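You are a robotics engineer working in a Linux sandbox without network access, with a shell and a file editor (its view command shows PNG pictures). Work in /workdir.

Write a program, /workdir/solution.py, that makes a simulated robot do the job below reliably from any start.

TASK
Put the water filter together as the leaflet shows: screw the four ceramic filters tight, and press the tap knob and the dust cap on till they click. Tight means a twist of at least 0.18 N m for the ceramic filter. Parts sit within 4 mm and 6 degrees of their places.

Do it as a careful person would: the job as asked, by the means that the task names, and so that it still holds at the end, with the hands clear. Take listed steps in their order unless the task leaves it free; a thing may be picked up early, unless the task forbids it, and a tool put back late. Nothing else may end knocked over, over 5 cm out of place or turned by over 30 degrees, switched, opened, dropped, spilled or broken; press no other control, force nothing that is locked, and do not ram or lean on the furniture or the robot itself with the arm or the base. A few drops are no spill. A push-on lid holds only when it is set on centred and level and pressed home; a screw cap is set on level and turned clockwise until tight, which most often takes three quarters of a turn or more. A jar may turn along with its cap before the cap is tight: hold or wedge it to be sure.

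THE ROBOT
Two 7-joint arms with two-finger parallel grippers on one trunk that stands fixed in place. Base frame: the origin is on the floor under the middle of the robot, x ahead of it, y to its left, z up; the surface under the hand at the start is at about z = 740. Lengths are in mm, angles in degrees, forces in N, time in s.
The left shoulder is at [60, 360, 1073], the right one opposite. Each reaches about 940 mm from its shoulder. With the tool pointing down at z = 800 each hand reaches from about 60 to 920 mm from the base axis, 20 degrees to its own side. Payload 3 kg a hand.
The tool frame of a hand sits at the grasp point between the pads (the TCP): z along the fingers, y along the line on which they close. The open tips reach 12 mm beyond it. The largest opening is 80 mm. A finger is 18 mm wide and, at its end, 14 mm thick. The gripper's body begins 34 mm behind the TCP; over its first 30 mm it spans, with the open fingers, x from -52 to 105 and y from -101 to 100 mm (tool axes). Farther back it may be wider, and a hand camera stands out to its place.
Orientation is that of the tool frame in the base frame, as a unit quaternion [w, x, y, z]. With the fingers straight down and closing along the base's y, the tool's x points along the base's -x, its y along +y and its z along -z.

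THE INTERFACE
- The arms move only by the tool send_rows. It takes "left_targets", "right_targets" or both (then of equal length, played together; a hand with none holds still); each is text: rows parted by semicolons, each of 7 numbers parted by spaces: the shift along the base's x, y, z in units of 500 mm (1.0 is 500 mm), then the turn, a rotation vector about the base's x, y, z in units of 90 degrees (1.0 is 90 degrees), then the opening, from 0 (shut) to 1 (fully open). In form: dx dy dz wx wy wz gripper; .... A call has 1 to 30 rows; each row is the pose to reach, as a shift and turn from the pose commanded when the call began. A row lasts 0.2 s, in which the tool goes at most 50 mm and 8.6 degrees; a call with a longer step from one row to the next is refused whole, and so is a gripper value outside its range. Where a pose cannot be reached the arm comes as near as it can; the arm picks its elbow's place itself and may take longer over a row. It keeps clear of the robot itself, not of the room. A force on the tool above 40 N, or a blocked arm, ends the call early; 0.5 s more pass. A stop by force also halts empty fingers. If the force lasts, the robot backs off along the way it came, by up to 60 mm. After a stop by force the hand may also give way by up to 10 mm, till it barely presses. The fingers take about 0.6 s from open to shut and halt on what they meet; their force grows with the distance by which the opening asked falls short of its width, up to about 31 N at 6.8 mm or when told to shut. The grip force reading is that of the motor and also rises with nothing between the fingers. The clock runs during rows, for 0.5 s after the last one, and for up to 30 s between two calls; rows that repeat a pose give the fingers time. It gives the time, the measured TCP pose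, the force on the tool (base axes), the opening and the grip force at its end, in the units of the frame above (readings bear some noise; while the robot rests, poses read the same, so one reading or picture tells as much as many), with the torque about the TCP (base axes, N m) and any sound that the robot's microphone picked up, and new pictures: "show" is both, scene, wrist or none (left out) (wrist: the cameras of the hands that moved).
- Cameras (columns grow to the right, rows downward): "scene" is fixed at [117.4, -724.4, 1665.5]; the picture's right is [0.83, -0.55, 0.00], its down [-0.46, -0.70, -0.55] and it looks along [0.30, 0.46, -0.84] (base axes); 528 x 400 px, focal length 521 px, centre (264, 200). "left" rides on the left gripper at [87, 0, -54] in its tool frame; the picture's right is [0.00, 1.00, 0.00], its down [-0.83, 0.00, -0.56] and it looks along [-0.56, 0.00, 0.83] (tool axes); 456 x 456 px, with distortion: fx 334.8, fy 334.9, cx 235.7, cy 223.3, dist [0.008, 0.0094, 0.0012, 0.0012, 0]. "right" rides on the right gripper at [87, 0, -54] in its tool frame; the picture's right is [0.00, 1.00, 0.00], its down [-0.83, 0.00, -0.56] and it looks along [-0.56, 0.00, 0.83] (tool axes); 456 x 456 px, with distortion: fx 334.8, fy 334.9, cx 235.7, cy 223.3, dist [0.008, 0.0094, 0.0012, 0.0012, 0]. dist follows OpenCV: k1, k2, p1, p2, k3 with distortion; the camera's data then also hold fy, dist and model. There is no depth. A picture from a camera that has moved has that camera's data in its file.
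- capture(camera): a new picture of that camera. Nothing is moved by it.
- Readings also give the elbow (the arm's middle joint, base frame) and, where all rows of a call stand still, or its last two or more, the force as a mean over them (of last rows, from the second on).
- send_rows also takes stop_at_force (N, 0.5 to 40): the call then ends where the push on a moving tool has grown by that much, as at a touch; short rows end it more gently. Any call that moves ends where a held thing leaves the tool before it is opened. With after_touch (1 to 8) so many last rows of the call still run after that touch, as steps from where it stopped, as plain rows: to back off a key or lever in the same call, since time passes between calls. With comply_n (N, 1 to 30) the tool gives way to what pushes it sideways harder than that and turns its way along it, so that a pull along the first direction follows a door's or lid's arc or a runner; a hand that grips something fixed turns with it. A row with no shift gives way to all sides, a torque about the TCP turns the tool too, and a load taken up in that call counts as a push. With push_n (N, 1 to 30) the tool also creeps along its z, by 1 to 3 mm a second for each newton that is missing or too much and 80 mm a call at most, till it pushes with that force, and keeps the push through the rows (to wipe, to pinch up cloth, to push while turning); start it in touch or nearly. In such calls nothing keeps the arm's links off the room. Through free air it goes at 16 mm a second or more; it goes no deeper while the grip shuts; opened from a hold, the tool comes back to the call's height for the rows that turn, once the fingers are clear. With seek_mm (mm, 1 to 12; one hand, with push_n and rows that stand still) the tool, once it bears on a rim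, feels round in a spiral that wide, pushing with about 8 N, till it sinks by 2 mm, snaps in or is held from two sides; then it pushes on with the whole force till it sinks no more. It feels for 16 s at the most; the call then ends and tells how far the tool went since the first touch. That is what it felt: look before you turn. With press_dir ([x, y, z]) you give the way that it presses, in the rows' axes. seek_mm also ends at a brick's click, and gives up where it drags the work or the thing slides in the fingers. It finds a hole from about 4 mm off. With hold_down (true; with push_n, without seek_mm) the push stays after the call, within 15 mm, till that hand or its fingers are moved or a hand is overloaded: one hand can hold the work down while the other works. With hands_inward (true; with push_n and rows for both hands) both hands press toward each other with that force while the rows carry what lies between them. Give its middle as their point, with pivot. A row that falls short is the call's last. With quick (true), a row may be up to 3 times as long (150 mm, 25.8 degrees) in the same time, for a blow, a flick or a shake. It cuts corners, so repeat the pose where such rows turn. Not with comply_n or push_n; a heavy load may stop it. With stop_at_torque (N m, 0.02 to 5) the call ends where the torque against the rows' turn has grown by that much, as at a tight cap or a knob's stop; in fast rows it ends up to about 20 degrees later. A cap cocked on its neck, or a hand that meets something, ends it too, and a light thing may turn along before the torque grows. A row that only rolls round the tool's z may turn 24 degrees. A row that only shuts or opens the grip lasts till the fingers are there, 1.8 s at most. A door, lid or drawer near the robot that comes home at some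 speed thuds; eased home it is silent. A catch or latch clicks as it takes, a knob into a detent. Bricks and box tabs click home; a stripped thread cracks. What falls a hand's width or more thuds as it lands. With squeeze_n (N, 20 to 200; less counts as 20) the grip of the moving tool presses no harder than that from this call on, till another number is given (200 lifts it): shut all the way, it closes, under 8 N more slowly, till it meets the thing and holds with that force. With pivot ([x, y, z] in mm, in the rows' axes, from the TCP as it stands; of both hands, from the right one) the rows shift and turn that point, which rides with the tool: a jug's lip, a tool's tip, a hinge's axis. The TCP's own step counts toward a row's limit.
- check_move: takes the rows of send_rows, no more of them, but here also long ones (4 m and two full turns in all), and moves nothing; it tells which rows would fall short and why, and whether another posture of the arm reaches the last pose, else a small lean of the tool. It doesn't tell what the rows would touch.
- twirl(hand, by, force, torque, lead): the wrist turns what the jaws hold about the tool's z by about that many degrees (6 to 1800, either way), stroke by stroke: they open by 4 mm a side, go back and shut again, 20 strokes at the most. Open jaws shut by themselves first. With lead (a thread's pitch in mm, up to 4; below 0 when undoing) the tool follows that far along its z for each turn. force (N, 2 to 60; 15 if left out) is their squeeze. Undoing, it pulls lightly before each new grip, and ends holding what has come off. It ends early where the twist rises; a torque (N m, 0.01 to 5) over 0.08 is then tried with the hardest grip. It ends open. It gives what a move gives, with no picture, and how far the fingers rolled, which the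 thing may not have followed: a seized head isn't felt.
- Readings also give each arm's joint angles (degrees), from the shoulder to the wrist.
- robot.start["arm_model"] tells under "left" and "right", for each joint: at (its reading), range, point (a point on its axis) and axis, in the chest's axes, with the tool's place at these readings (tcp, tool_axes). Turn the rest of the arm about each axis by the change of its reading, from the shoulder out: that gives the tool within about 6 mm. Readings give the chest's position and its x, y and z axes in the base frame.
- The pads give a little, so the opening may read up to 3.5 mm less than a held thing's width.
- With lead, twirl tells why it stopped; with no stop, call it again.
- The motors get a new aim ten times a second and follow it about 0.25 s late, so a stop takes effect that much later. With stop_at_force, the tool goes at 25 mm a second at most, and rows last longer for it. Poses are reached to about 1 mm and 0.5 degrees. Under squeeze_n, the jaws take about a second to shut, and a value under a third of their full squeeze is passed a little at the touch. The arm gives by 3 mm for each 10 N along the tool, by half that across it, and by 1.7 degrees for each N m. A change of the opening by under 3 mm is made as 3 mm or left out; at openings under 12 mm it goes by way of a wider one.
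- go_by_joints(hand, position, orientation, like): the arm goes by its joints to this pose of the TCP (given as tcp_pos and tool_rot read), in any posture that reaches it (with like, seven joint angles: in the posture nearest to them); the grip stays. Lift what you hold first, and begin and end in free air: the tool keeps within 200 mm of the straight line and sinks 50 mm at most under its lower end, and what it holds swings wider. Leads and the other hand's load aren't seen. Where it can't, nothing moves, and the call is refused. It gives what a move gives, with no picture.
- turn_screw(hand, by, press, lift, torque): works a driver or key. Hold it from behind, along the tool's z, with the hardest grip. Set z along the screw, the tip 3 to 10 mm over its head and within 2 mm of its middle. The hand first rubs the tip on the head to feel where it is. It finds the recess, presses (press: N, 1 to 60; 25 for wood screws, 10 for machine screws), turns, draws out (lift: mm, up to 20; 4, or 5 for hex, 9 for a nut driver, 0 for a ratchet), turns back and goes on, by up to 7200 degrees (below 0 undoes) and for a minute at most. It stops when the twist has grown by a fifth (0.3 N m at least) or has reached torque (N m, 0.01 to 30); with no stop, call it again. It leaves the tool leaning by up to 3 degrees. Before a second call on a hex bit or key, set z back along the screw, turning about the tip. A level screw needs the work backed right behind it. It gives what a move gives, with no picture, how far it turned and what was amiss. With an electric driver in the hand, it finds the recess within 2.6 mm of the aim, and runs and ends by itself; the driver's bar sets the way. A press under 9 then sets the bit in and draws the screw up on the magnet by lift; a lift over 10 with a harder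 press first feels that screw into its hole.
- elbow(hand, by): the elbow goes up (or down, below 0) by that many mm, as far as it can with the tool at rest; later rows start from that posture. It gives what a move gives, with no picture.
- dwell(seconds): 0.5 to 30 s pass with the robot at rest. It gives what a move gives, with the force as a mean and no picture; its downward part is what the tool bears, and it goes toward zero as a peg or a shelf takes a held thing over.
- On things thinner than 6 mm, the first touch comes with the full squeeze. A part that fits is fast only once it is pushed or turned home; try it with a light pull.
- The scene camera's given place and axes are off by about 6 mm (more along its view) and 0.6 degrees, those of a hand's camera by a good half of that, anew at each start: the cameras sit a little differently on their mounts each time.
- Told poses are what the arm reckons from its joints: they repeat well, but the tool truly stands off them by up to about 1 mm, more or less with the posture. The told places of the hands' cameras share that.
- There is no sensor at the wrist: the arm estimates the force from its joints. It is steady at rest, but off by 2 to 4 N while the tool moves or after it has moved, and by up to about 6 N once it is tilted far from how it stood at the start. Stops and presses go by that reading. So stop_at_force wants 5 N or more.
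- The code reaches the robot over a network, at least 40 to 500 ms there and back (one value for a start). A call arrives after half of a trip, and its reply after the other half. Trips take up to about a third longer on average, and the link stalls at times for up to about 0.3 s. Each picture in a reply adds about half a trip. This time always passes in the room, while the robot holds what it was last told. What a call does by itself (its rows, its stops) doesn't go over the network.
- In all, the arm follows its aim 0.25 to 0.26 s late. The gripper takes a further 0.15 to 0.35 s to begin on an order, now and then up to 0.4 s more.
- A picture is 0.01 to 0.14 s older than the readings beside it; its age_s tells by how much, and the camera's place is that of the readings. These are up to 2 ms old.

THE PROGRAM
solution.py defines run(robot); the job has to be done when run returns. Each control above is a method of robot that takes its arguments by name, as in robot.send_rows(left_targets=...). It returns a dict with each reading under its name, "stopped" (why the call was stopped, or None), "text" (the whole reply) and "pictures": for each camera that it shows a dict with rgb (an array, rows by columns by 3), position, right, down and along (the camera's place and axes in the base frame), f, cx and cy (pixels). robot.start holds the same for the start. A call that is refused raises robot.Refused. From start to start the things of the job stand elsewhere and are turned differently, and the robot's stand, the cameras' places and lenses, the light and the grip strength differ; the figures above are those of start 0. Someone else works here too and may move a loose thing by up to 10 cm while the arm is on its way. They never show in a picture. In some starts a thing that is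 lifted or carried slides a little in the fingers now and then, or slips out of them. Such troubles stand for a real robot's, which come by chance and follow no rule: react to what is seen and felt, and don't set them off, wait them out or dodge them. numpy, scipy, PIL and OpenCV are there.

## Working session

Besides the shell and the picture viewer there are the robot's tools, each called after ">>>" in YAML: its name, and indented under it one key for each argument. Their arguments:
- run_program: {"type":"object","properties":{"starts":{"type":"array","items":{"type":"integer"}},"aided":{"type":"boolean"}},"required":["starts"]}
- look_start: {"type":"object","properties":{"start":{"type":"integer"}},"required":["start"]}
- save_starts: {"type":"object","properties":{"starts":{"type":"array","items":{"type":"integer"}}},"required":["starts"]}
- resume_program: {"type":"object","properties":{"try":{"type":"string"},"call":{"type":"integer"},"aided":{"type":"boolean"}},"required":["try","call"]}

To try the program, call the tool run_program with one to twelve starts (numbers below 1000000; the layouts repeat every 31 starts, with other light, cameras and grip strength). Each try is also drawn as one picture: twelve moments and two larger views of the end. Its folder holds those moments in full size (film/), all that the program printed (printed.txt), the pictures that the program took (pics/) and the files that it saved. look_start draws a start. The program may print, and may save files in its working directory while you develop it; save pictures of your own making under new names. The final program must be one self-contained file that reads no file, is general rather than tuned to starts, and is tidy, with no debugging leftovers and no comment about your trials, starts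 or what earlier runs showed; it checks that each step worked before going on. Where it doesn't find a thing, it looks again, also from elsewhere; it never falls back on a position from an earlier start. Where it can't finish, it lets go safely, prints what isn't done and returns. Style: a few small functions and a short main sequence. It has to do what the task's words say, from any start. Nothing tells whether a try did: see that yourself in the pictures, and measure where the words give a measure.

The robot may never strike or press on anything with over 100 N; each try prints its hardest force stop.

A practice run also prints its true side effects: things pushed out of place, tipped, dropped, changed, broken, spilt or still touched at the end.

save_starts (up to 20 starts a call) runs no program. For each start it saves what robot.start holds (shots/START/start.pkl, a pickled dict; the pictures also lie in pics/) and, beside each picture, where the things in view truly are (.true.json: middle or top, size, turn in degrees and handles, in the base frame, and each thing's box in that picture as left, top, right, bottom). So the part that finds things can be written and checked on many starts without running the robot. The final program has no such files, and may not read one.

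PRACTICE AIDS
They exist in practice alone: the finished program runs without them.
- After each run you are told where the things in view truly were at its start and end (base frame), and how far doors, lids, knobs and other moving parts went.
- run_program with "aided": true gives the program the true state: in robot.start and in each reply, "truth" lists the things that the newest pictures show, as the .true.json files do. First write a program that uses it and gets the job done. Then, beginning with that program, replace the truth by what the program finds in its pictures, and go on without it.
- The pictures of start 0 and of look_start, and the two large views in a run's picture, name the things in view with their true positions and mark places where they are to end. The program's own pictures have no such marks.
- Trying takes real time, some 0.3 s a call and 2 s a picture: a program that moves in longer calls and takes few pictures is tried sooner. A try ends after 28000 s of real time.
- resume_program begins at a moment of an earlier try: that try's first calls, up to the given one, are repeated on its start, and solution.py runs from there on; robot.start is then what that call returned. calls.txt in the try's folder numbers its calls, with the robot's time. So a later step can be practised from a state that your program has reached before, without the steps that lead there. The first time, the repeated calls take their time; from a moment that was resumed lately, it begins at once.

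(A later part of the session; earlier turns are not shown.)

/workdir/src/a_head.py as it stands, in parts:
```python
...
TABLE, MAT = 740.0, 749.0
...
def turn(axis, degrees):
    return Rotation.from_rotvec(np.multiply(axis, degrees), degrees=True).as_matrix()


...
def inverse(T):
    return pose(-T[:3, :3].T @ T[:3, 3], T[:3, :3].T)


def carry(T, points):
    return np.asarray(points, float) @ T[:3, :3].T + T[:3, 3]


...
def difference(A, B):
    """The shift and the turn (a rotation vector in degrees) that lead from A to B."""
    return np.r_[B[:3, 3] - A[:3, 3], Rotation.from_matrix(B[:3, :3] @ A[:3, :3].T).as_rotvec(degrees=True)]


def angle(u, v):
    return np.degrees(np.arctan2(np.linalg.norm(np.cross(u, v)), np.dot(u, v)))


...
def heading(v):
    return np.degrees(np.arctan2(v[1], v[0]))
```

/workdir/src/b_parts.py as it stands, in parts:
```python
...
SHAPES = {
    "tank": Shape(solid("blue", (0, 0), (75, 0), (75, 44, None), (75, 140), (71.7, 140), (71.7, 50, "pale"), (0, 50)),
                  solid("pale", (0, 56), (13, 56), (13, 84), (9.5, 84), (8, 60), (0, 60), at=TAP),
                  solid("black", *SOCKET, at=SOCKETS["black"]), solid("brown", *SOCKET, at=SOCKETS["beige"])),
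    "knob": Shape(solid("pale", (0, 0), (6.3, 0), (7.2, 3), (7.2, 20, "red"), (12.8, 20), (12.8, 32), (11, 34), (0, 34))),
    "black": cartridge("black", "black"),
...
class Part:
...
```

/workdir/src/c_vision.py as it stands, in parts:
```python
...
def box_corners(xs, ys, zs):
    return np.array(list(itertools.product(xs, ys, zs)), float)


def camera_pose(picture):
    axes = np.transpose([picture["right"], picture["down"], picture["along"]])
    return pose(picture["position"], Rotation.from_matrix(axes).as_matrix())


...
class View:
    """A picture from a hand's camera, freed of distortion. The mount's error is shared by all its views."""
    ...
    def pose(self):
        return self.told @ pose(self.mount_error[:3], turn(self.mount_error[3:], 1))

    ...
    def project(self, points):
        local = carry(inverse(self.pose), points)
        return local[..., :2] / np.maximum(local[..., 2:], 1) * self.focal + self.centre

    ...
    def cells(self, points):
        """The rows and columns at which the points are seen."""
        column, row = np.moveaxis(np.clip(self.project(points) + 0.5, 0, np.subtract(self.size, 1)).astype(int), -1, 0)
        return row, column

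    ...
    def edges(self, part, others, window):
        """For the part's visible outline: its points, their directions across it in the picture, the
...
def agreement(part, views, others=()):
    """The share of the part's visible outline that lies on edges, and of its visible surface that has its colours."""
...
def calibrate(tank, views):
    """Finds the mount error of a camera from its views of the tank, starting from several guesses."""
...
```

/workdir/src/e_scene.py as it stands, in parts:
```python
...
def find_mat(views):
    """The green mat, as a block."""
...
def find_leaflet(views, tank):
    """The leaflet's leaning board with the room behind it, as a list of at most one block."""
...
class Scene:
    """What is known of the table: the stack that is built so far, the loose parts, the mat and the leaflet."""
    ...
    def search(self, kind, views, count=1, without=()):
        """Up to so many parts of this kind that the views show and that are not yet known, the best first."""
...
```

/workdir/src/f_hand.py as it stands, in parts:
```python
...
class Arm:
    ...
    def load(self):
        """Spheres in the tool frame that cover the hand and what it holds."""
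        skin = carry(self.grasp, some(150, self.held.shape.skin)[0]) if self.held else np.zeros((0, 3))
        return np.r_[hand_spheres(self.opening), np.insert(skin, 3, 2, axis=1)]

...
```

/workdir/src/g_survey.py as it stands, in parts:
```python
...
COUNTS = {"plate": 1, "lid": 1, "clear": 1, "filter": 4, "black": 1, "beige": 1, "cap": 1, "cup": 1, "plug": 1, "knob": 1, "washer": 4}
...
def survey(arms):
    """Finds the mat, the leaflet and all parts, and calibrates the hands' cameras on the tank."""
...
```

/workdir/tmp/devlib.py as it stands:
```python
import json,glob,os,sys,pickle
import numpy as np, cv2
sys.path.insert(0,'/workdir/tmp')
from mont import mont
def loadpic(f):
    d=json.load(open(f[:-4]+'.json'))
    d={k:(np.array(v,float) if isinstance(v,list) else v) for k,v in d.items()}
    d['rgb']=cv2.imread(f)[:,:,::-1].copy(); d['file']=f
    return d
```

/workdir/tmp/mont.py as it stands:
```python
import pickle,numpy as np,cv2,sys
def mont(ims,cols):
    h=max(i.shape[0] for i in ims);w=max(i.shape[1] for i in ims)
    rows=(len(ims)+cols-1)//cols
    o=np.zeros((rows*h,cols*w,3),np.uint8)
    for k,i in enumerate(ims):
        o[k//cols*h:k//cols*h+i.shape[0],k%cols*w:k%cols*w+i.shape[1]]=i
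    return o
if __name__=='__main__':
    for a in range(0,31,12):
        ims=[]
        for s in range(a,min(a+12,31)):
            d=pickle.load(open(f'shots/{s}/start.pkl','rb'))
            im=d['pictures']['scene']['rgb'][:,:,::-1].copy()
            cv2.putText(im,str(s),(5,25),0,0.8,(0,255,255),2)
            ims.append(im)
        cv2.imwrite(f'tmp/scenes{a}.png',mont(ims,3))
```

>>> run_program:
  starts: [61,31,33,34,35,37,39,40]
  aided: true

```text
start 61: the program ran to its end; ended at 97 s after 54 calls; force stops 0; side effects: none; picture: runs/009_start61/film.png
truly, at the start (base frame, mm): steel filter tank middle [692.0, 36.0, 819.0], turned 132.0 degrees; black cartridge middle [708.0, -158.0, 789.0], turned -118.0 degrees; beige cartridge middle [480.0, -269.0, 789.0], turned 81.0 degrees; blue filter plate middle [715.0, 250.0, 769.0], turned -89.0 degrees; red rubber washer middle [571.0, -282.0, 753.0], turned 32.0 degrees; red rubber washer middle [519.0, 4.0, 753.0], turned -31.0 degrees; red rubber washer middle [768.0, -198.0, 753.0], turned 71.0 degrees; red rubber washer middle [777.0, -528.0, 744.0], turned 131.0 degrees; clear upper tank middle [760.0, 452.0, 798.0], turned 49.0 degrees; blue filter lid middle [538.0, 349.0, 762.0], turned -89.0 degrees; white filler cup middle [574.0, 210.0, 762.0], turned 165.0 degrees; yellow felt plug middle [456.0, 159.0, 766.0], turned 111.0 degrees; red tap knob middle [799.0, -136.0, 762.0], turned -14.0 degrees; ceramic filter middle [503.0, -179.0, 767.0], turned -150.0 degrees; ceramic filter middle [637.0, -341.0, 768.0], turned -67.0 degrees; ceramic filter middle [747.0, -456.0, 759.0], turned 102.0 degrees
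truly, at the end (base frame, mm): steel filter tank middle [692.0, 36.0, 819.0], turned 132.0 degrees; black cartridge middle [708.0, -158.0, 789.0], turned -118.0 degrees; beige cartridge middle [480.0, -269.0, 789.0], turned 81.0 degrees; blue filter plate middle [715.0, 250.0, 769.0], turned -89.0 degrees; red rubber washer middle [571.0, -282.0, 753.0], turned 32.0 degrees; red rubber washer middle [519.0, 4.0, 753.0], turned -31.0 degrees; red rubber washer middle [768.0, -198.0, 753.0], turned 71.0 degrees; red rubber washer middle [777.0, -528.0, 744.0], turned 131.0 degrees; clear upper tank middle [760.0, 452.0, 798.0], turned 49.0 degrees; blue filter lid middle [538.0, 349.0, 762.0], turned -89.0 degrees; white filler cup middle [574.0, 210.0, 762.0], turned 165.0 degrees; yellow felt plug middle [456.0, 159.0, 766.0], turned 111.0 degrees; red tap knob middle [799.0, -136.0, 762.0], turned -14.0 degrees; ceramic filter middle [503.0, -179.0, 767.0], turned -150.0 degrees; ceramic filter middle [637.0, -341.0, 768.0], turned -67.0 degrees; ceramic filter middle [747.0, -456.0, 759.0], turned 102.0 degrees
right calibration 0.6554262642700623 [ 2.56  0.63  2.51 -0.54  0.26 -0.09]
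left calibration 0.7147259120008949 [-0.1   0.1   0.45 -0.25  0.2   0.09]
20 144.20015358924866

start 31: the program ran to its end; ended at 119 s after 52 calls; force stops 0; side effects: none; picture: runs/009_start31/film.png
truly, at the start (base frame, mm): steel filter tank middle [494.0, -4.0, 819.0], turned 177.0 degrees; black cartridge middle [347.0, -359.0, 789.0], turned -133.0 degrees; beige cartridge middle [284.0, -508.0, 780.0], turned -43.0 degrees; blue filter plate middle [608.0, 206.0, 769.0], turned 173.0 degrees; red rubber washer middle [279.0, -107.0, 753.0], turned -49.0 degrees; red rubber washer middle [264.0, -275.0, 753.0], turned 127.0 degrees; red rubber washer middle [577.0, -510.0, 744.0], turned 150.0 degrees; red rubber washer middle [519.0, -411.0, 753.0], turned 33.0 degrees; white filler cup middle [276.0, -1.0, 762.0], turned -149.0 degrees; yellow felt plug middle [313.0, 189.0, 766.0], turned -174.0 degrees; red tap knob middle [395.0, -144.0, 762.0], turned -141.0 degrees; ceramic filter middle [354.0, -72.0, 767.0], turned 125.0 degrees; ceramic filter middle [382.0, -233.0, 767.0], turned 24.0 degrees; ceramic filter middle [527.0, -281.0, 767.0], turned -124.0 degrees; ceramic filter middle [441.0, -507.0, 758.0], turned -131.0 degrees; black dust cap middle [372.0, -489.0, 750.0], turned -4.0 degrees
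truly, at the end (base frame, mm): steel filter tank middle [494.0, -4.0, 819.0], turned 177.0 degrees; black cartridge middle [347.0, -359.0, 789.0], turned -133.0 degrees; beige cartridge middle [284.0, -508.0, 780.0], turned -43.0 degrees; blue filter plate middle [608.0, 206.0, 769.0], turned 173.0 degrees; red rubber washer middle [279.0, -107.0, 753.0], turned -49.0 degrees; red rubber washer middle [264.0, -275.0, 753.0], turned 127.0 degrees; red rubber washer middle [577.0, -510.0, 744.0], turned 150.0 degrees; red rubber washer middle [519.0, -411.0, 753.0], turned 33.0 degrees; clear upper tank middle [536.0, 460.0, 798.0], turned -22.0 degrees; white filler cup middle [276.0, -1.0, 762.0], turned -149.0 degrees; yellow felt plug middle [313.0, 189.0, 766.0], turned -174.0 degrees; red tap knob middle [395.0, -144.0, 762.0], turned -141.0 degrees; ceramic filter middle [354.0, -72.0, 767.0], turned 125.0 degrees; ceramic filter middle [382.0, -233.0, 767.0], turned 24.0 degrees; ceramic filter middle [527.0, -281.0, 767.0], turned -124.0 degrees; ceramic filter middle [441.0, -507.0, 758.0], turned -131.0 degrees
right calibration 0.7121848572896448 [ 1.81 -0.98 -4.11 -0.11  0.17 -0.27]
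left calibration 0.6718879842648686 [-3.37 -1.16  1.4  -0.25  0.4   0.1 ]
20 146.3117697238922

start 33: the program ran to its end; ended at 96 s after 53 calls; force stops 0; side effects: none; picture: runs/009_start33/film.png
truly, at the start (base frame, mm): steel filter tank middle [573.0, -10.0, 819.0], turned -90.0 degrees; black cartridge middle [380.0, -38.0, 789.0], turned 170.0 degrees; beige cartridge middle [583.0, -503.0, 780.0], turned 129.0 degrees; blue filter plate middle [654.0, 164.0, 769.0], turned -2.0 degrees; red rubber washer middle [694.0, -453.0, 753.0], turned -177.0 degrees; red rubber washer middle [377.0, -468.0, 753.0], turned 160.0 degrees; red rubber washer middle [526.0, -351.0, 753.0], turned -77.0 degrees; clear upper tank middle [675.0, 423.0, 796.0], turned -54.0 degrees; blue filter lid middle [443.0, 201.0, 762.0], turned 93.0 degrees; white filler cup middle [482.0, 458.0, 760.0], turned 30.0 degrees; yellow felt plug middle [394.0, 492.0, 757.0], turned 109.0 degrees; red tap knob middle [562.0, -401.0, 762.0], turned 72.0 degrees; ceramic filter middle [377.0, -323.0, 768.0], turned 77.0 degrees; ceramic filter middle [468.0, -147.0, 768.0], turned -157.0 degrees; ceramic filter middle [619.0, -350.0, 768.0], turned -166.0 degrees; ceramic filter middle [468.0, -460.0, 767.0], turned -121.0 degrees
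truly, at the end (base frame, mm): steel filter tank middle [573.0, -10.0, 819.0], turned -90.0 degrees; black cartridge middle [380.0, -38.0, 789.0], turned 170.0 degrees; beige cartridge middle [583.0, -503.0, 780.0], turned 129.0 degrees; blue filter plate middle [654.0, 164.0, 769.0], turned -2.0 degrees; red rubber washer middle [694.0, -453.0, 753.0], turned -177.0 degrees; red rubber washer middle [375.0, -95.0, 753.0], turned 112.0 degrees; red rubber washer middle [377.0, -468.0, 753.0], turned 160.0 degrees; red rubber washer middle [526.0, -351.0, 753.0], turned -77.0 degrees; clear upper tank middle [675.0, 423.0, 796.0], turned -54.0 degrees; blue filter lid middle [443.0, 201.0, 762.0], turned 93.0 degrees; white filler cup middle [482.0, 458.0, 760.0], turned 30.0 degrees; yellow felt plug middle [394.0, 492.0, 757.0], turned 109.0 degrees; red tap knob middle [562.0, -401.0, 762.0], turned 72.0 degrees; ceramic filter middle [377.0, -323.0, 768.0], turned 77.0 degrees; ceramic filter middle [468.0, -147.0, 768.0], turned -157.0 degrees; ceramic filter middle [619.0, -350.0, 768.0], turned -166.0 degrees
right calibration 0.7067501285083129 [0.16 0.19 8.72 0.04 0.13 0.14]
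left calibration 0.7105290938874987 [-1.23 -1.15  7.66 -0.08  0.19  0.01]
20 143.31252217292786

start 34: the program ran to its end; ended at 98 s after 54 calls; force stops 0; side effects: none; picture: runs/009_start34/film.png
truly, at the start (base frame, mm): steel filter tank middle [572.0, 20.0, 819.0], turned -90.0 degrees; black cartridge middle [416.0, 42.0, 789.0], turned 162.0 degrees; beige cartridge middle [415.0, -475.0, 780.0], turned -58.0 degrees; blue filter plate middle [645.0, 197.0, 769.0], turned -95.0 degrees; red rubber washer middle [348.0, -398.0, 752.0], turned 80.0 degrees; red rubber washer middle [601.0, -367.0, 753.0], turned 133.0 degrees; red rubber washer middle [532.0, -502.0, 744.0], turned 39.0 degrees; red rubber washer middle [513.0, -421.0, 753.0], turned -136.0 degrees; clear upper tank middle [662.0, 423.0, 798.0], turned -17.0 degrees; blue filter lid middle [419.0, 303.0, 762.0], turned 162.0 degrees; white filler cup middle [360.0, 141.0, 762.0], turned 56.0 degrees; yellow felt plug middle [458.0, 590.0, 757.0], turned 87.0 degrees; red tap knob middle [653.0, -167.0, 762.0], turned 25.0 degrees; ceramic filter middle [452.0, -248.0, 767.0], turned 163.0 degrees; ceramic filter middle [513.0, -265.0, 767.0], turned 89.0 degrees; ceramic filter middle [611.0, -302.0, 767.0], turned 123.0 degrees
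truly, at the end (base frame, mm): steel filter tank middle [572.0, 20.0, 819.0], turned -90.0 degrees; black cartridge middle [416.0, 42.0, 789.0], turned 162.0 degrees; beige cartridge middle [415.0, -475.0, 780.0], turned -58.0 degrees; blue filter plate middle [645.0, 197.0, 769.0], turned -95.0 degrees; red rubber washer middle [348.0, -398.0, 752.0], turned 80.0 degrees; red rubber washer middle [601.0, -367.0, 753.0], turned 133.0 degrees; red rubber washer middle [532.0, -502.0, 744.0], turned 39.0 degrees; red rubber washer middle [513.0, -421.0, 753.0], turned -136.0 degrees; clear upper tank middle [662.0, 423.0, 798.0], turned -17.0 degrees; blue filter lid middle [419.0, 303.0, 762.0], turned 162.0 degrees; white filler cup middle [360.0, 141.0, 762.0], turned 56.0 degrees; yellow felt plug middle [458.0, 590.0, 757.0], turned 87.0 degrees; red tap knob middle [653.0, -167.0, 762.0], turned 25.0 degrees; ceramic filter middle [452.0, -248.0, 767.0], turned 163.0 degrees; ceramic filter middle [513.0, -265.0, 767.0], turned 89.0 degrees; ceramic filter middle [611.0, -302.0, 767.0], turned 123.0 degrees
right calibration 0.7379306793177813 [-0.94  1.86 -4.33  0.26  0.02 -0.09]
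left calibration 0.684779314536498 [-0.22  1.05  2.89 -0.71  0.16  0.03]
20 144.9080352783203

start 35: the program ran to its end; ended at 92 s after 52 calls; force stops 0; side effects: none; picture: runs/009_start35/film.png
truly, at the start (base frame, mm): steel filter tank middle [472.0, 20.0, 819.0], turned -90.0 degrees; black cartridge middle [512.0, -505.0, 760.0], turned -180.0 degrees; beige cartridge middle [273.0, -323.0, 789.0], turned 63.0 degrees; blue filter plate middle [602.0, 252.0, 769.0], turned 129.0 degrees; red rubber washer middle [480.0, -177.0, 753.0], turned 16.0 degrees; red rubber washer middle [282.0, -513.0, 744.0], turned 69.0 degrees; red rubber washer middle [412.0, -413.0, 753.0], turned -44.0 degrees; clear upper tank middle [433.0, 502.0, 796.0], turned -107.0 degrees; blue filter lid middle [342.0, 310.0, 762.0], turned -90.0 degrees; white filler cup middle [252.0, 179.0, 762.0], turned -2.0 degrees; yellow felt plug middle [276.0, 426.0, 766.0], turned -57.0 degrees; red tap knob middle [573.0, -140.0, 762.0], turned 56.0 degrees; ceramic filter middle [511.0, -101.0, 768.0], turned 8.0 degrees; ceramic filter middle [418.0, -229.0, 768.0], turned 30.0 degrees; ceramic filter middle [579.0, -352.0, 768.0], turned -5.0 degrees; black dust cap middle [507.0, -244.0, 759.0], turned -96.0 degrees
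truly, at the end (base frame, mm): steel filter tank middle [472.0, 20.0, 819.0], turned -90.0 degrees; black cartridge middle [512.0, -505.0, 760.0], turned -180.0 degrees; beige cartridge middle [273.0, -323.0, 789.0], turned 63.0 degrees; blue filter plate middle [602.0, 252.0, 769.0], turned 129.0 degrees; red rubber washer middle [480.0, -177.0, 753.0], turned 16.0 degrees; red rubber washer middle [282.0, -513.0, 744.0], turned 69.0 degrees; red rubber washer middle [369.0, -100.0, 753.0], turned 1.0 degrees; red rubber washer middle [412.0, -413.0, 753.0], turned -44.0 degrees; clear upper tank middle [433.0, 502.0, 796.0], turned -107.0 degrees; blue filter lid middle [342.0, 310.0, 762.0], turned -90.0 degrees; white filler cup middle [252.0, 179.0, 762.0], turned -2.0 degrees; yellow felt plug middle [276.0, 426.0, 766.0], turned -57.0 degrees; red tap knob middle [573.0, -140.0, 762.0], turned 56.0 degrees; ceramic filter middle [511.0, -101.0, 768.0], turned 8.0 degrees; ceramic filter middle [253.0, -116.0, 767.0], turned 11.0 degrees; ceramic filter middle [418.0, -229.0, 768.0], turned 30.0 degrees
right calibration 0.7418297876505467 [-0.39 -0.24  6.15 -0.25 -0.12 -0.22]
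left calibration 0.7207270796207441 [-1.03 -0.44  3.87  0.08 -0.12 -0.04]
20 145.69523811340332

start 37: the program ran to its end; ended at 88 s after 52 calls; force stops 0; side effects: none; picture: runs/009_start37/film.png
truly, at the start (base frame, mm): steel filter tank middle [473.0, 70.0, 819.0], turned -90.0 degrees; black cartridge middle [300.0, -110.0, 789.0], turned 93.0 degrees; beige cartridge middle [381.0, -451.0, 760.0], turned -178.0 degrees; blue filter plate middle [518.0, 260.0, 769.0], turned -90.0 degrees; red rubber washer middle [421.0, -134.0, 753.0], turned 87.0 degrees; red rubber washer middle [474.0, -480.0, 744.0], turned -81.0 degrees; red rubber washer middle [257.0, -289.0, 753.0], turned 134.0 degrees; red rubber washer middle [289.0, -207.0, 753.0], turned -33.0 degrees; clear upper tank middle [581.0, 471.0, 797.0], turned 117.0 degrees; blue filter lid middle [342.0, 360.0, 762.0], turned -90.0 degrees; white filler cup middle [307.0, 166.0, 762.0], turned -76.0 degrees; yellow felt plug middle [345.0, 481.0, 766.0], turned 37.0 degrees; red tap knob middle [530.0, -350.0, 762.0], turned 48.0 degrees; ceramic filter middle [413.0, -49.0, 767.0], turned -75.0 degrees; ceramic filter middle [577.0, -251.0, 767.0], turned -170.0 degrees; ceramic filter middle [495.0, -267.0, 767.0], turned -116.0 degrees
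truly, at the end (base frame, mm): steel filter tank middle [473.0, 70.0, 819.0], turned -90.0 degrees; black cartridge middle [300.0, -110.0, 789.0], turned 93.0 degrees; beige cartridge middle [381.0, -451.0, 760.0], turned -178.0 degrees; blue filter plate middle [518.0, 260.0, 769.0], turned -90.0 degrees; red rubber washer middle [421.0, -134.0, 753.0], turned 87.0 degrees; red rubber washer middle [474.0, -480.0, 744.0], turned -81.0 degrees; red rubber washer middle [289.0, -207.0, 753.0], turned -33.0 degrees; clear upper tank middle [581.0, 471.0, 797.0], turned 117.0 degrees; blue filter lid middle [342.0, 360.0, 762.0], turned -90.0 degrees; white filler cup middle [307.0, 166.0, 762.0], turned -76.0 degrees; yellow felt plug middle [345.0, 481.0, 766.0], turned 37.0 degrees; red tap knob middle [530.0, -350.0, 762.0], turned 48.0 degrees; ceramic filter middle [413.0, -49.0, 767.0], turned -75.0 degrees; ceramic filter middle [577.0, -251.0, 767.0], turned -170.0 degrees; ceramic filter middle [495.0, -267.0, 767.0], turned -116.0 degrees; ceramic filter middle [586.0, -328.0, 767.0], turned 106.0 degrees
right calibration 0.7179018816546331 [-0.13  2.11 -6.86 -0.38  0.03 -0.23]
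left calibration 0.7100036089105638 [-0.34  0.16  7.02  0.01  0.07 -0.06]
20 142.11532258987427

start 39: the program crashed; ended at 37 s after 27 calls; force stops 0; side effects: none; picture: runs/009_start39/film.png
truly, at the start (base frame, mm): steel filter tank middle [481.0, 1.0, 819.0], turned 177.0 degrees; black cartridge middle [383.0, -174.0, 789.0], turned -157.0 degrees; beige cartridge middle [263.0, -4.0, 789.0], turned -130.0 degrees; blue filter plate middle [518.0, 210.0, 769.0], turned -90.0 degrees; red rubber washer middle [613.0, 87.0, 752.0], turned 90.0 degrees; red rubber washer middle [254.0, -315.0, 753.0], turned -113.0 degrees; red rubber washer middle [345.0, -252.0, 753.0], turned -4.0 degrees; red rubber washer middle [486.0, -289.0, 753.0], turned 12.0 degrees; clear upper tank middle [548.0, 415.0, 798.0], turned -114.0 degrees; blue filter lid middle [342.0, 310.0, 762.0], turned -90.0 degrees; white filler cup middle [374.0, 187.0, 762.0], turned 176.0 degrees; yellow felt plug middle [338.0, 522.0, 757.0], turned -77.0 degrees; red tap knob middle [264.0, -94.0, 762.0], turned -21.0 degrees; ceramic filter middle [381.0, -317.0, 767.0], turned -81.0 degrees; ceramic filter middle [417.0, -442.0, 767.0], turned 5.0 degrees; ceramic filter middle [427.0, -234.0, 768.0], turned 177.0 degrees
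truly, at the end (base frame, mm): steel filter tank middle [481.0, 1.0, 819.0], turned 177.0 degrees; black cartridge middle [383.0, -174.0, 789.0], turned -157.0 degrees; beige cartridge middle [263.0, -4.0, 789.0], turned -130.0 degrees; blue filter plate middle [518.0, 210.0, 769.0], turned -90.0 degrees; red rubber washer middle [613.0, 87.0, 752.0], turned 90.0 degrees; red rubber washer middle [254.0, -315.0, 753.0], turned -113.0 degrees; red rubber washer middle [345.0, -252.0, 753.0], turned -4.0 degrees; red rubber washer middle [486.0, -289.0, 753.0], turned 12.0 degrees; clear upper tank middle [548.0, 415.0, 798.0], turned -114.0 degrees; blue filter lid middle [342.0, 310.0, 762.0], turned -90.0 degrees; white filler cup middle [374.0, 187.0, 762.0], turned 176.0 degrees; yellow felt plug middle [338.0, 522.0, 757.0], turned -77.0 degrees; red tap knob middle [264.0, -94.0, 762.0], turned -21.0 degrees; ceramic filter middle [381.0, -317.0, 767.0], turned -81.0 degrees; ceramic filter middle [417.0, -442.0, 767.0], turned 5.0 degrees; ceramic filter middle [427.0, -234.0, 768.0], turned 177.0 degrees
Traceback (most recent call last):
  File "solution.py", line 867, in run
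    try: survey(arms)
         ~~~~~~^^^^^^
  File "solution.py", line 844, in survey
    tank = tanks[0]
           ~~~~~^^^
IndexError: list index out of range

start 40: the program ran to its end; ended at 97 s after 52 calls; force stops 0; side effects: none; picture: runs/009_start40/film.png
truly, at the start (base frame, mm): steel filter tank middle [518.0, 75.0, 819.0], turned -89.0 degrees; black cartridge middle [436.0, -483.0, 780.0], turned -38.0 degrees; beige cartridge middle [569.0, -254.0, 789.0], turned 141.0 degrees; blue filter plate middle [596.0, 263.0, 769.0], turned -100.0 degrees; red rubber washer middle [309.0, -154.0, 753.0], turned 45.0 degrees; red rubber washer middle [404.0, -80.0, 753.0], turned 61.0 degrees; red rubber washer middle [516.0, -136.0, 753.0], turned -16.0 degrees; red rubber washer middle [456.0, -120.0, 753.0], turned -71.0 degrees; clear upper tank middle [604.0, 505.0, 797.0], turned -149.0 degrees; blue filter lid middle [384.0, 364.0, 762.0], turned -89.0 degrees; yellow felt plug middle [394.0, 571.0, 757.0], turned 179.0 degrees; red tap knob middle [306.0, -247.0, 762.0], turned 63.0 degrees; ceramic filter middle [460.0, -298.0, 768.0], turned 176.0 degrees; ceramic filter middle [395.0, -254.0, 768.0], turned 91.0 degrees; ceramic filter middle [344.0, -65.0, 768.0], turned -15.0 degrees; ceramic filter middle [557.0, -332.0, 768.0], turned 155.0 degrees
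truly, at the end (base frame, mm): steel filter tank middle [518.0, 75.0, 819.0], turned -89.0 degrees; black cartridge middle [436.0, -483.0, 780.0], turned -38.0 degrees; beige cartridge middle [569.0, -254.0, 789.0], turned 141.0 degrees; blue filter plate middle [596.0, 263.0, 769.0], turned -100.0 degrees; red rubber washer middle [309.0, -154.0, 753.0], turned 45.0 degrees; red rubber washer middle [404.0, -80.0, 753.0], turned 61.0 degrees; red rubber washer middle [516.0, -136.0, 753.0], turned -16.0 degrees; red rubber washer middle [456.0, -120.0, 753.0], turned -71.0 degrees; clear upper tank middle [604.0, 505.0, 797.0], turned -149.0 degrees; blue filter lid middle [384.0, 364.0, 762.0], turned -89.0 degrees; yellow felt plug middle [394.0, 571.0, 757.0], turned 179.0 degrees; red tap knob middle [306.0, -247.0, 762.0], turned 63.0 degrees; ceramic filter middle [460.0, -298.0, 768.0], turned 176.0 degrees; ceramic filter middle [395.0, -254.0, 768.0], turned 91.0 degrees; ceramic filter middle [344.0, -65.0, 768.0], turned -15.0 degrees; ceramic filter middle [557.0, -332.0, 768.0], turned 155.0 degrees
right calibration 0.7383851383215384 [-1.51 -1.28 -0.28  0.02 -0.    0.06]
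left calibration 0.7122178546354795 [-1.48 -2.79  4.28 -0.32  0.08  0.05]
20 140.65683698654175
```

```bash
cd /workdir; cat > tmp/vlib.py <<'EOF'
import sys;sys.path.insert(0,'/workdir/tmp')
from devlib import *
for _f in sorted(glob.glob('/workdir/src/[a-z]_*.py')): exec(compile(open(_f).read(),_f,'exec'))
NAMES={'steel filter tank':'tank','black cartridge':'black','beige cartridge':'beige','blue filter plate':'plate','red rubber washer':'washer','white filler cup':'cup','yellow felt plug':'plug','red tap knob':'knob','ceramic filter':'filter','black dust cap':'cap','clear upper tank':'clear','blue filter lid':'lid'}
NOM=pose([87,0,-53],np.array([[0,1,0],[-.827,0,-.562],[-.562,0,.827]]).T)
def truthpart(t):
    k=NAMES[t['name']];R=turn(Z,t['yaw'])@turn(X,t['tilt'] if t['tilt']>60 else 0);c=np.array(t['centre'])
    if k=='tank': R=turn(Z,t['yaw']-90);c=c-17.5*R@X
    p=Part(k,pose(c-R@Z*SHAPES[k].height/2,R));p.tilt=t['tilt'];return p
def truthparts(T):
    P=[]
    for t in T[::-1]:
        p=truthpart(t)
        if not any(q.kind==p.kind and np.linalg.norm(q.middle-p.middle)<10 for q in P): P.append(p)
    return P
def loadsurvey(f):
    S=pickle.load(open(f,'rb'));cams={'left':np.zeros(6),'right':np.zeros(6)};V=[]
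    for i,s in enumerate(S['shots']):
        v=View(s['pic'],cams[s['side']],s['tool'] if 'tool' in s else camera_pose(s['pic'])@inverse(NOM),s.get('opening',80));v.side=s['side'];v.tag=s.get('tag','survey' if i<12 else 'tank');V.append(v)
    return V,truthparts(S['truth']),cams
SURVEYS=sorted(glob.glob('/workdir/runs/*/survey.pkl'))
def draw(v,parts,others=(),crop=None,size=300,col=(255,0,255),zoom=1.4):
    im=np.clip(v.image[:,:,::-1],0,255).astype(np.uint8);pts=[v.project(v.edges(p,[o for o in (*parts,*others) if o is not p],2)[0]) for p in parts]
    lo=np.zeros(2);s=size/456
    if crop is not None:
        u=v.project(carry(crop.T,crop.shape.skin));sz=(u.max(0)-u.min(0)).max()*zoom;lo=(u.max(0)+u.min(0))/2-sz/2;s=size/sz
    im=cv2.warpAffine(im,np.array([[s,0,-s*lo[0]],[0,s,-s*lo[1]]]),(size,size),flags=cv2.INTER_CUBIC)
    for u in (np.concatenate(pts) if pts else []): cv2.circle(im,tuple(((u-lo)*s*16).astype(int)),9,col,-1,cv2.LINE_AA,4)
    return im[::-1,::-1].copy()
EOF
cat > tmp/t2.py <<'EOF'
from vlib import *
import time
for f in sorted(glob.glob('/workdir/runs/'+sys.argv[1]+'/survey.pkl')):
    V,P,cams=loadsurvey(f);t0=time.time()
    S=[v for v in V if v.tag=='survey']
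    sc=Scene(find_mat(S[:2]));print(f[14:25],'mat',sc.mat.T[:2,3].round(),sc.mat.half.round(),round(heading(sc.mat.T[:,0]),1),end=' ')
    tank=sc.search('tank',S);tt=[p for p in P if p.kind=='tank'][0]
    print('tank',[(round(float(g),2),round(np.linalg.norm(p.middle-tt.middle)),round(angle(p.T[:3,0],tt.T[:3,0]))) for g,p in sc.log],np.round(agreement(sc.log[0][1],S),2),round(time.time()-t0))
    if len(V)<14 or len(sys.argv)>2: continue
    tank=sc.log[0][1]
    tank.T=pose([*tank.T[:2,3],MAT],turn(Z,heading(tank.T[:,0])))
    for side in cams:
        s=calibrate(tank,[v for v in V if v.side==side and v.tag=='tank']);print(side,cams[side].round(2),round(s,2),difference(tt.T,tank.T).round(1)[[0,1,5]],end=' ')
    sc=Scene(find_mat(V));sc.stack=[tank];t1=time.time()
    sc.leaflet=find_leaflet(V,tank)
    for b in sc.leaflet: print('\nleaflet',carry(b.T,box_corners((-b.half[0],b.half[0]),(-140,),(100,))).round().tolist(),b.T[:3,2].round(2),'mat',sc.mat.T[:2,3].round(),sc.mat.half.round(),round(heading(sc.mat.T[:,0]),1))
    for k,n in COUNTS.items():
        r=sc.search(k,V,n);sc.loose+=r
        d=lambda p:min([np.linalg.norm(q.middle-p.middle) for q in P if q.kind==k]+[999])
        print(f'{k} {len(r)}/{n}',' '.join(f"{g:.2f}({d(p):.0f},{angle(p.axis,Z):.0f})" for g,p in sc.log if p in r),'next %.2f;'%max([g for g,p in sc.log if d(p)>25 and p not in r]+[0]),end=' ')
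    print(round(time.time()-t1),'s')
    pickle.dump((sc.mat.__dict__,[b.__dict__ for b in sc.leaflet],[(p.kind,p.T) for p in sc.stack+sc.loose],cams),open(f[:-4]+'_fit.pkl','wb'))
EOF
cd tmp; export OMP_NUM_THREADS=1 OPENBLAS_NUM_THREADS=1; (python3 t2.py '009_start3[1345]' > o1.txt 2>&1 &  python3 t2.py '009_start[46]?' >o2.txt 2>&1; python3 t2.py '009_start3[79]' >>o2.txt 2>&1; wait); cat o1.txt o2.txt
```

```text
009_start31 mat [432.  20.] [462. 178.   9.] 90.0 tank [(0.53, 6, 0), (0.17, 325, 45), (0.1, 297, 145), (0.1, 504, 108), (0.08, 22, 128)] [0.49 0.6 ] 23
left [-3.39 -0.62  0.84 -0.17  0.4   0.05] 0.67 [-0.6  0.5 -0.2] right [ 1.8  -0.77 -4.52 -0.1   0.17 -0.23] 0.71 [ 0.7  1.1 -0. ] 
leaflet [[659.0, -85.0, 741.0], [657.0, -443.0, 741.0]] [-0.88  0.01  0.47] mat [430.  21.] [460. 180.   9.] 90.0
plate 1/1 0.56(1,0) next 0.14; lid 1/1 0.66(0,1) next 0.27; clear 0/1  next 0.03; filter 4/4 0.71(2,90) 0.65(1,89) 0.64(2,90) 0.31(109,85) next 0.30; black 1/1 0.59(1,0) next 0.26; beige 1/1 0.66(2,1) next 0.21; cap 1/1 0.73(2,0) next 0.19; cup 1/1 0.46(3,1) next 0.21; plug 1/1 0.57(1,0) next 0.02; knob 1/1 0.54(1,90) next 0.33; washer 4/4 0.85(2,1) 0.81(1,0) 0.72(1,14) 0.71(1,0) next 0.02; 79 s
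009_start33 mat [529. -12.] [182. 463.   9.] 0.0 tank [(0.49, 3, 2), (0.15, 185, 158), (0.13, 27, 42), (0.12, 150, 159), (0.11, 22, 172)] [0.5 0.8] 20
left [-1.19 -1.26  7.69 -0.1   0.18  0.  ] 0.71 [-0.1  1.2  0.2] right [0.14 0.03 8.79 0.01 0.14 0.17] 0.71 [ 0.7 -0.1 -0.1] 
leaflet [[800.0, -85.0, 741.0], [741.0, -485.0, 741.0]] [-0.85  0.12  0.51] mat [530.  -9.] [460. 180.   9.] 90.0
plate 1/1 0.65(2,0) next 0.20; lid 1/1 0.76(1,0) next 0.35; clear 1/1 0.64(2,5) next 0.11; filter 4/4 0.70(2,90) 0.69(2,91) 0.68(2,90) 0.62(3,90) next 0.29; black 1/1 0.67(1,0) next 0.28; beige 1/1 0.63(1,1) next 0.23; cap 1/1 0.84(999,1) next 0.39; cup 1/1 0.75(1,28) next 0.29; plug 1/1 0.73(1,1) next 0.00; knob 1/1 0.69(2,90) next 0.44; washer 4/4 0.81(1,0) 0.81(1,0) 0.80(2,3) 0.78(1,2) next 0.01; 89 s
009_start34 mat [526.  21.] [183. 458.   9.] 0.4 tank [(0.51, 6, 1), (0.14, 23, 40), (0.13, 327, 8), (0.12, 181, 176), (0.09, 509, 102)] [0.48 0.77] 22
left [-0.39  2.73  1.26 -0.47  0.19  0.02] 0.72 [-0.4  0.5  0.1] right [-0.97  2.01 -4.42  0.28  0.03 -0.05] 0.74 [ 1.2  0.1 -0.2] 
leaflet [[739.0, -71.0, 741.0], [734.0, -480.0, 741.0]] [-0.87  0.01  0.5 ] mat [530.  20.] [458. 180.   9.] 90.0
plate 1/1 0.47(2,3) next 0.25; lid 1/1 0.85(1,0) next 0.33; clear 1/1 0.64(1,0) next 0.12; filter 4/4 0.72(1,90) 0.70(1,91) 0.69(1,90) 0.67(81,89) next 0.33; black 1/1 0.59(2,0) next 0.35; beige 1/1 0.68(1,1) next 0.25; cap 1/1 0.65(999,1) next 0.34; cup 1/1 0.73(1,0) next 0.29; plug 1/1 0.78(1,1) next 0.07; knob 1/1 0.62(1,89) next 0.48; washer 4/4 0.86(1,1) 0.80(2,38) 0.79(1,0) 0.75(2,3) next 0.02; 79 s
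009_start35 mat [428.  21.] [461. 182.   9.] 89.7 tank [(0.53, 5, 0), (0.12, 354, 39), (0.12, 385, 138), (0.1, 444, 44), (0.1, 424, 41)] [0.63 0.68] 20
left [-1.   -0.62  3.95  0.04 -0.13 -0.05] 0.72 [-0.2 -0.7  0.1] right [-0.43 -0.35  6.12 -0.28 -0.11 -0.21] 0.74 [ 1.1  0.8 -0.1] 
leaflet [[694.0, -98.0, 741.0], [651.0, -457.0, 741.0]] [-0.85  0.1   0.51] mat [430.  20.] [458. 180.   9.] 90.0
plate 1/1 0.68(1,1) next 0.24; lid 1/1 0.83(1,0) next 0.43; clear 1/1 0.63(1,6) next 0.03; filter 4/4 0.79(2,91) 0.59(2,90) 0.58(2,90) 0.54(1,90) next 0.29; black 1/1 0.67(1,91) next 0.30; beige 1/1 0.63(1,0) next 0.21; cap 1/1 0.83(2,0) next 0.30; cup 1/1 0.76(1,0) next 0.28; plug 1/1 0.67(1,0) next 0.00; knob 1/1 0.57(1,90) next 0.39; washer 4/4 0.82(1,0) 0.79(2,0) 0.74(1,0) 0.68(1,0) next 0.05; 73 s
009_start40 mat [474.  76.] [181. 461.   9.] 1.0 tank [(0.52, 2, 1), (0.16, 352, 59), (0.11, 23, 122), (0.1, 558, 105), (0.09, 25, 120)] [0.51 0.79] 16
left [-1.45 -2.59  3.92 -0.3   0.07  0.05] 0.71 [ 1.3  0.7 -0.3] right [-1.51 -1.44 -0.13 -0.   -0.    0.06] 0.74 [ 0.3 -0.4 -0.3] 
leaflet [[677.0, -38.0, 741.0], [715.0, -478.0, 741.0]] [-0.86 -0.07  0.5 ] mat [476.  74.] [180. 461.   9.] 0.6
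plate 1/1 0.70(2,1) next 0.22; lid 1/1 0.86(1,0) next 0.30; clear 1/1 0.64(1,6) next 0.16; filter 4/4 0.77(2,90) 0.77(2,90) 0.76(3,90) 0.75(2,90) next 0.32; black 1/1 0.71(1,1) next 0.34; beige 1/1 0.37(1,1) next 0.14; cap 1/1 0.81(999,1) next 0.21; cup 1/1 0.76(1,0) next 0.31; plug 1/1 0.76(1,90) next 0.00; knob 1/1 0.69(2,91) next 0.33; washer 4/4 0.87(2,0) 0.87(2,0) 0.83(2,0) 0.82(1,4) next 0.00; 74 s
009_start61 mat [622.  57.] [180. 460.   9.] 0.3 tank [(0.43, 5, 0), (0.14, 612, 55), (0.1, 446, 98), (0.08, 32, 59), (0.06, 543, 59)] [0.41 0.82] 21
left [-0.04  0.23  0.37 -0.23  0.18  0.07] 0.72 [ 0.3 -0.   0.4] right [ 2.62  0.43  3.37 -0.49  0.25 -0.01] 0.66 [-0.7 -0.6  0.7] 
leaflet [[893.0, -40.0, 741.0], [823.0, -482.0, 741.0]] [-0.85  0.13  0.51] mat [628.  60.] [180. 461.   9.] 0.5
plate 1/1 0.73(1,0) next 0.22; lid 1/1 0.80(1,0) next 0.35; clear 1/1 0.62(1,0) next 0.11; filter 4/4 0.63(1,90) 0.63(2,90) 0.56(181,91) 0.46(1,91) next 0.27; black 1/1 0.45(1,0) next 0.22; beige 1/1 0.54(2,2) next 0.12; cap 1/1 0.67(999,3) next 0.27; cup 1/1 0.75(0,0) next 0.35; plug 1/1 0.63(0,1) next 0.01; knob 1/1 0.65(2,91) next 0.38; washer 4/4 0.77(1,1) 0.73(1,0) 0.72(1,0) 0.70(1,0) next 0.09; 79 s
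009_start37 mat [429.  73.] [181. 458.   9.] 0.0 tank [(0.42, 2, 1), (0.18, 25, 158), (0.15, 27, 41), (0.15, 348, 78), (0.14, 469, 100)] [0.39 0.79] 21
left [-0.36  0.31  6.67  0.01  0.07 -0.04] 0.71 [-0.5 -0.3  0.1] right [-0.03  1.45 -6.31 -0.49  0.01 -0.2 ] 0.72 [-0.5  0.2 -0.1] 
leaflet [[336.0, -6.0, 742.0], [320.0, -496.0, 742.0]] [-0.59  0.02  0.81] mat [430.  70.] [458. 180.   9.] 90.0
plate 1/1 0.67(1,0) next 0.22; lid 1/1 0.67(2,0) next 0.29; clear 1/1 0.64(1,6) next 0.09; filter 0/4  next 0.30; black 1/1 0.64(1,0) next 0.47; beige 0/1  next 0.16; cap 1/1 0.77(999,1) next 0.32; cup 1/1 0.77(2,0) next 0.21; plug 1/1 0.62(1,0) next 0.02; knob 1/1 0.40(287,63) next 0.38; washer 1/4 0.74(1,0) next 0.00; 62 s
009_start39 mat [425.  18.] [464. 181.   9.] 89.7 tank [(0.24, 361, 172), (0.18, 5, 3), (0.11, 425, 172), (0.11, 480, 90), (0.09, 399, 7)] [0.24 0.31] 19
```

```bash
cd /workdir/tmp; python3 - <<'EOF'
from vlib import *
from mont import mont
ims=[]
for s,n in(('39',12),('31',12)):
    V,P,c=loadsurvey(f'/workdir/runs/009_start{s}/survey.pkl')
    ims+=[draw(v,[],size=240) for v in V[:n]]
cv2.imwrite('a.png',mont(ims,6))
EOF
```

```text
(no output)
```

View /workdir/tmp/a.png

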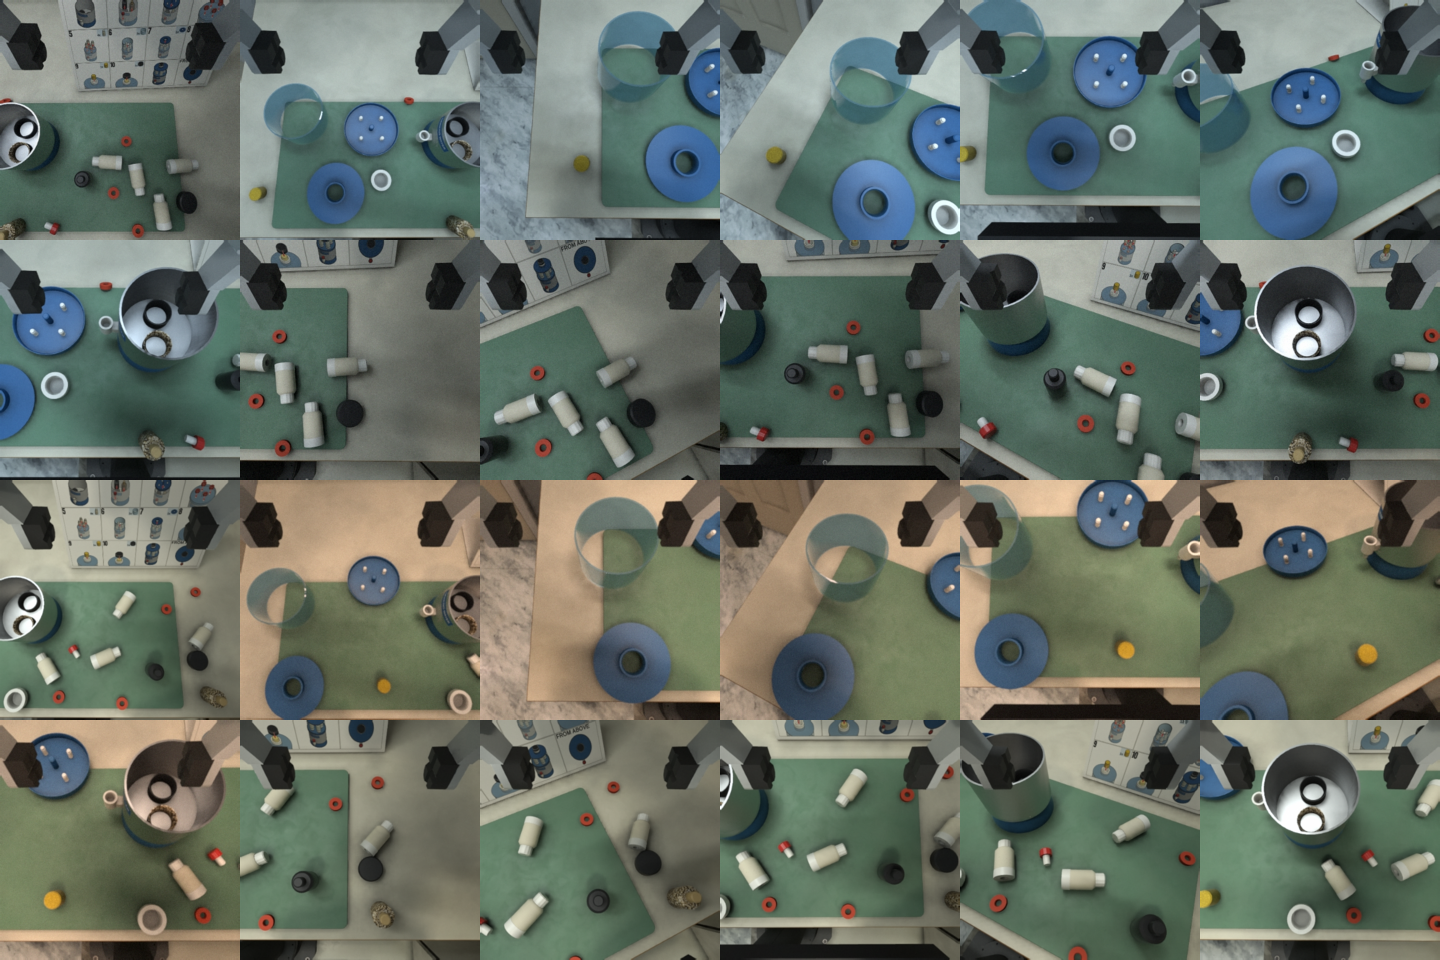

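```bash
cd /workdir/tmp; python3 - <<'EOF'
from vlib import *
rows=[]
for i in range(31):
    s=pickle.load(open(f'/workdir/shots/{i}/start.pkl','rb'))
    for side in('left','right'):
        p=s['pictures'][side];im=p['rgb'].astype(float)
        T=pose(s[side+'_tcp_pos'],Rotation.from_quat(s[side+'_tool_rot'],scalar_first=True).as_matrix())
        v=View(p,np.zeros(6),T,80)
        f=v.image[6:-6,6:-6][v.free[6:-6,6:-6]==0]
        pts=carry(T,box_corners(np.linspace(-4,4,5),np.r_[np.linspace(49,58,5),-np.linspace(49,58,5)],np.linspace(-24,-14,5)))
        g=v.image[v.cells(pts)];g=np.median(g,0)
        pts=carry(T,box_corners(np.linspace(-4,4,5),np.r_[np.linspace(43,50,5),-np.linspace(43,50,5)],np.linspace(-4,6,5)))
        t=np.median(v.image[v.cells(pts)],0)
        a=v.image.reshape(-1,3);l=np.log(a+1);gr=2*l[:,1]-l[:,0]-l[:,2]
        m=np.median(a[(gr>.25)&(gr<.6)&(l[:,2]<l[:,1]+.05)],0);L=a.mean(1);b=np.median(a[L>np.percentile(L,75)],0)
        ch=lambda c:[np.log(c[0]/c[1]),np.log(c[2]/c[1]),np.log(c.mean())]
        rows.append(ch(g)+ch(t)+ch(m)+ch(b))
R=np.array(rows);np.set_printoptions(precision=3,suppress=True,linewidth=150)
print('mean',R.mean(0),'\nstd',R.std(0),'\nmin',R.min(0),'\nmax',R.max(0))
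for n,k in(('grey',0),('tip',3),('bright',9)): D=R[:,6:9]-R[:,k:k+3];print(n,D.std(0),np.abs(D-D.mean(0)).max(0))
EOF
```

```text
mean [-0.045 -0.023  4.338 -0.032 -0.046  3.196 -0.238 -0.17   4.531  0.015 -0.082  5.084] 
std [0.043 0.043 0.161 0.058 0.058 0.257 0.045 0.041 0.12  0.038 0.041 0.102] 
min [-0.134 -0.121  3.979 -0.196 -0.197  2.732 -0.352 -0.271  4.218 -0.076 -0.186  4.861] 
max [ 0.082  0.059  4.862  0.122  0.094  4.172 -0.105 -0.093  4.818  0.129  0.004  5.299]
grey [0.015 0.019 0.139] [0.047 0.036 0.528]
tip [0.024 0.027 0.231] [0.058 0.063 0.971]
bright [0.011 0.018 0.084] [0.032 0.04  0.168]
```

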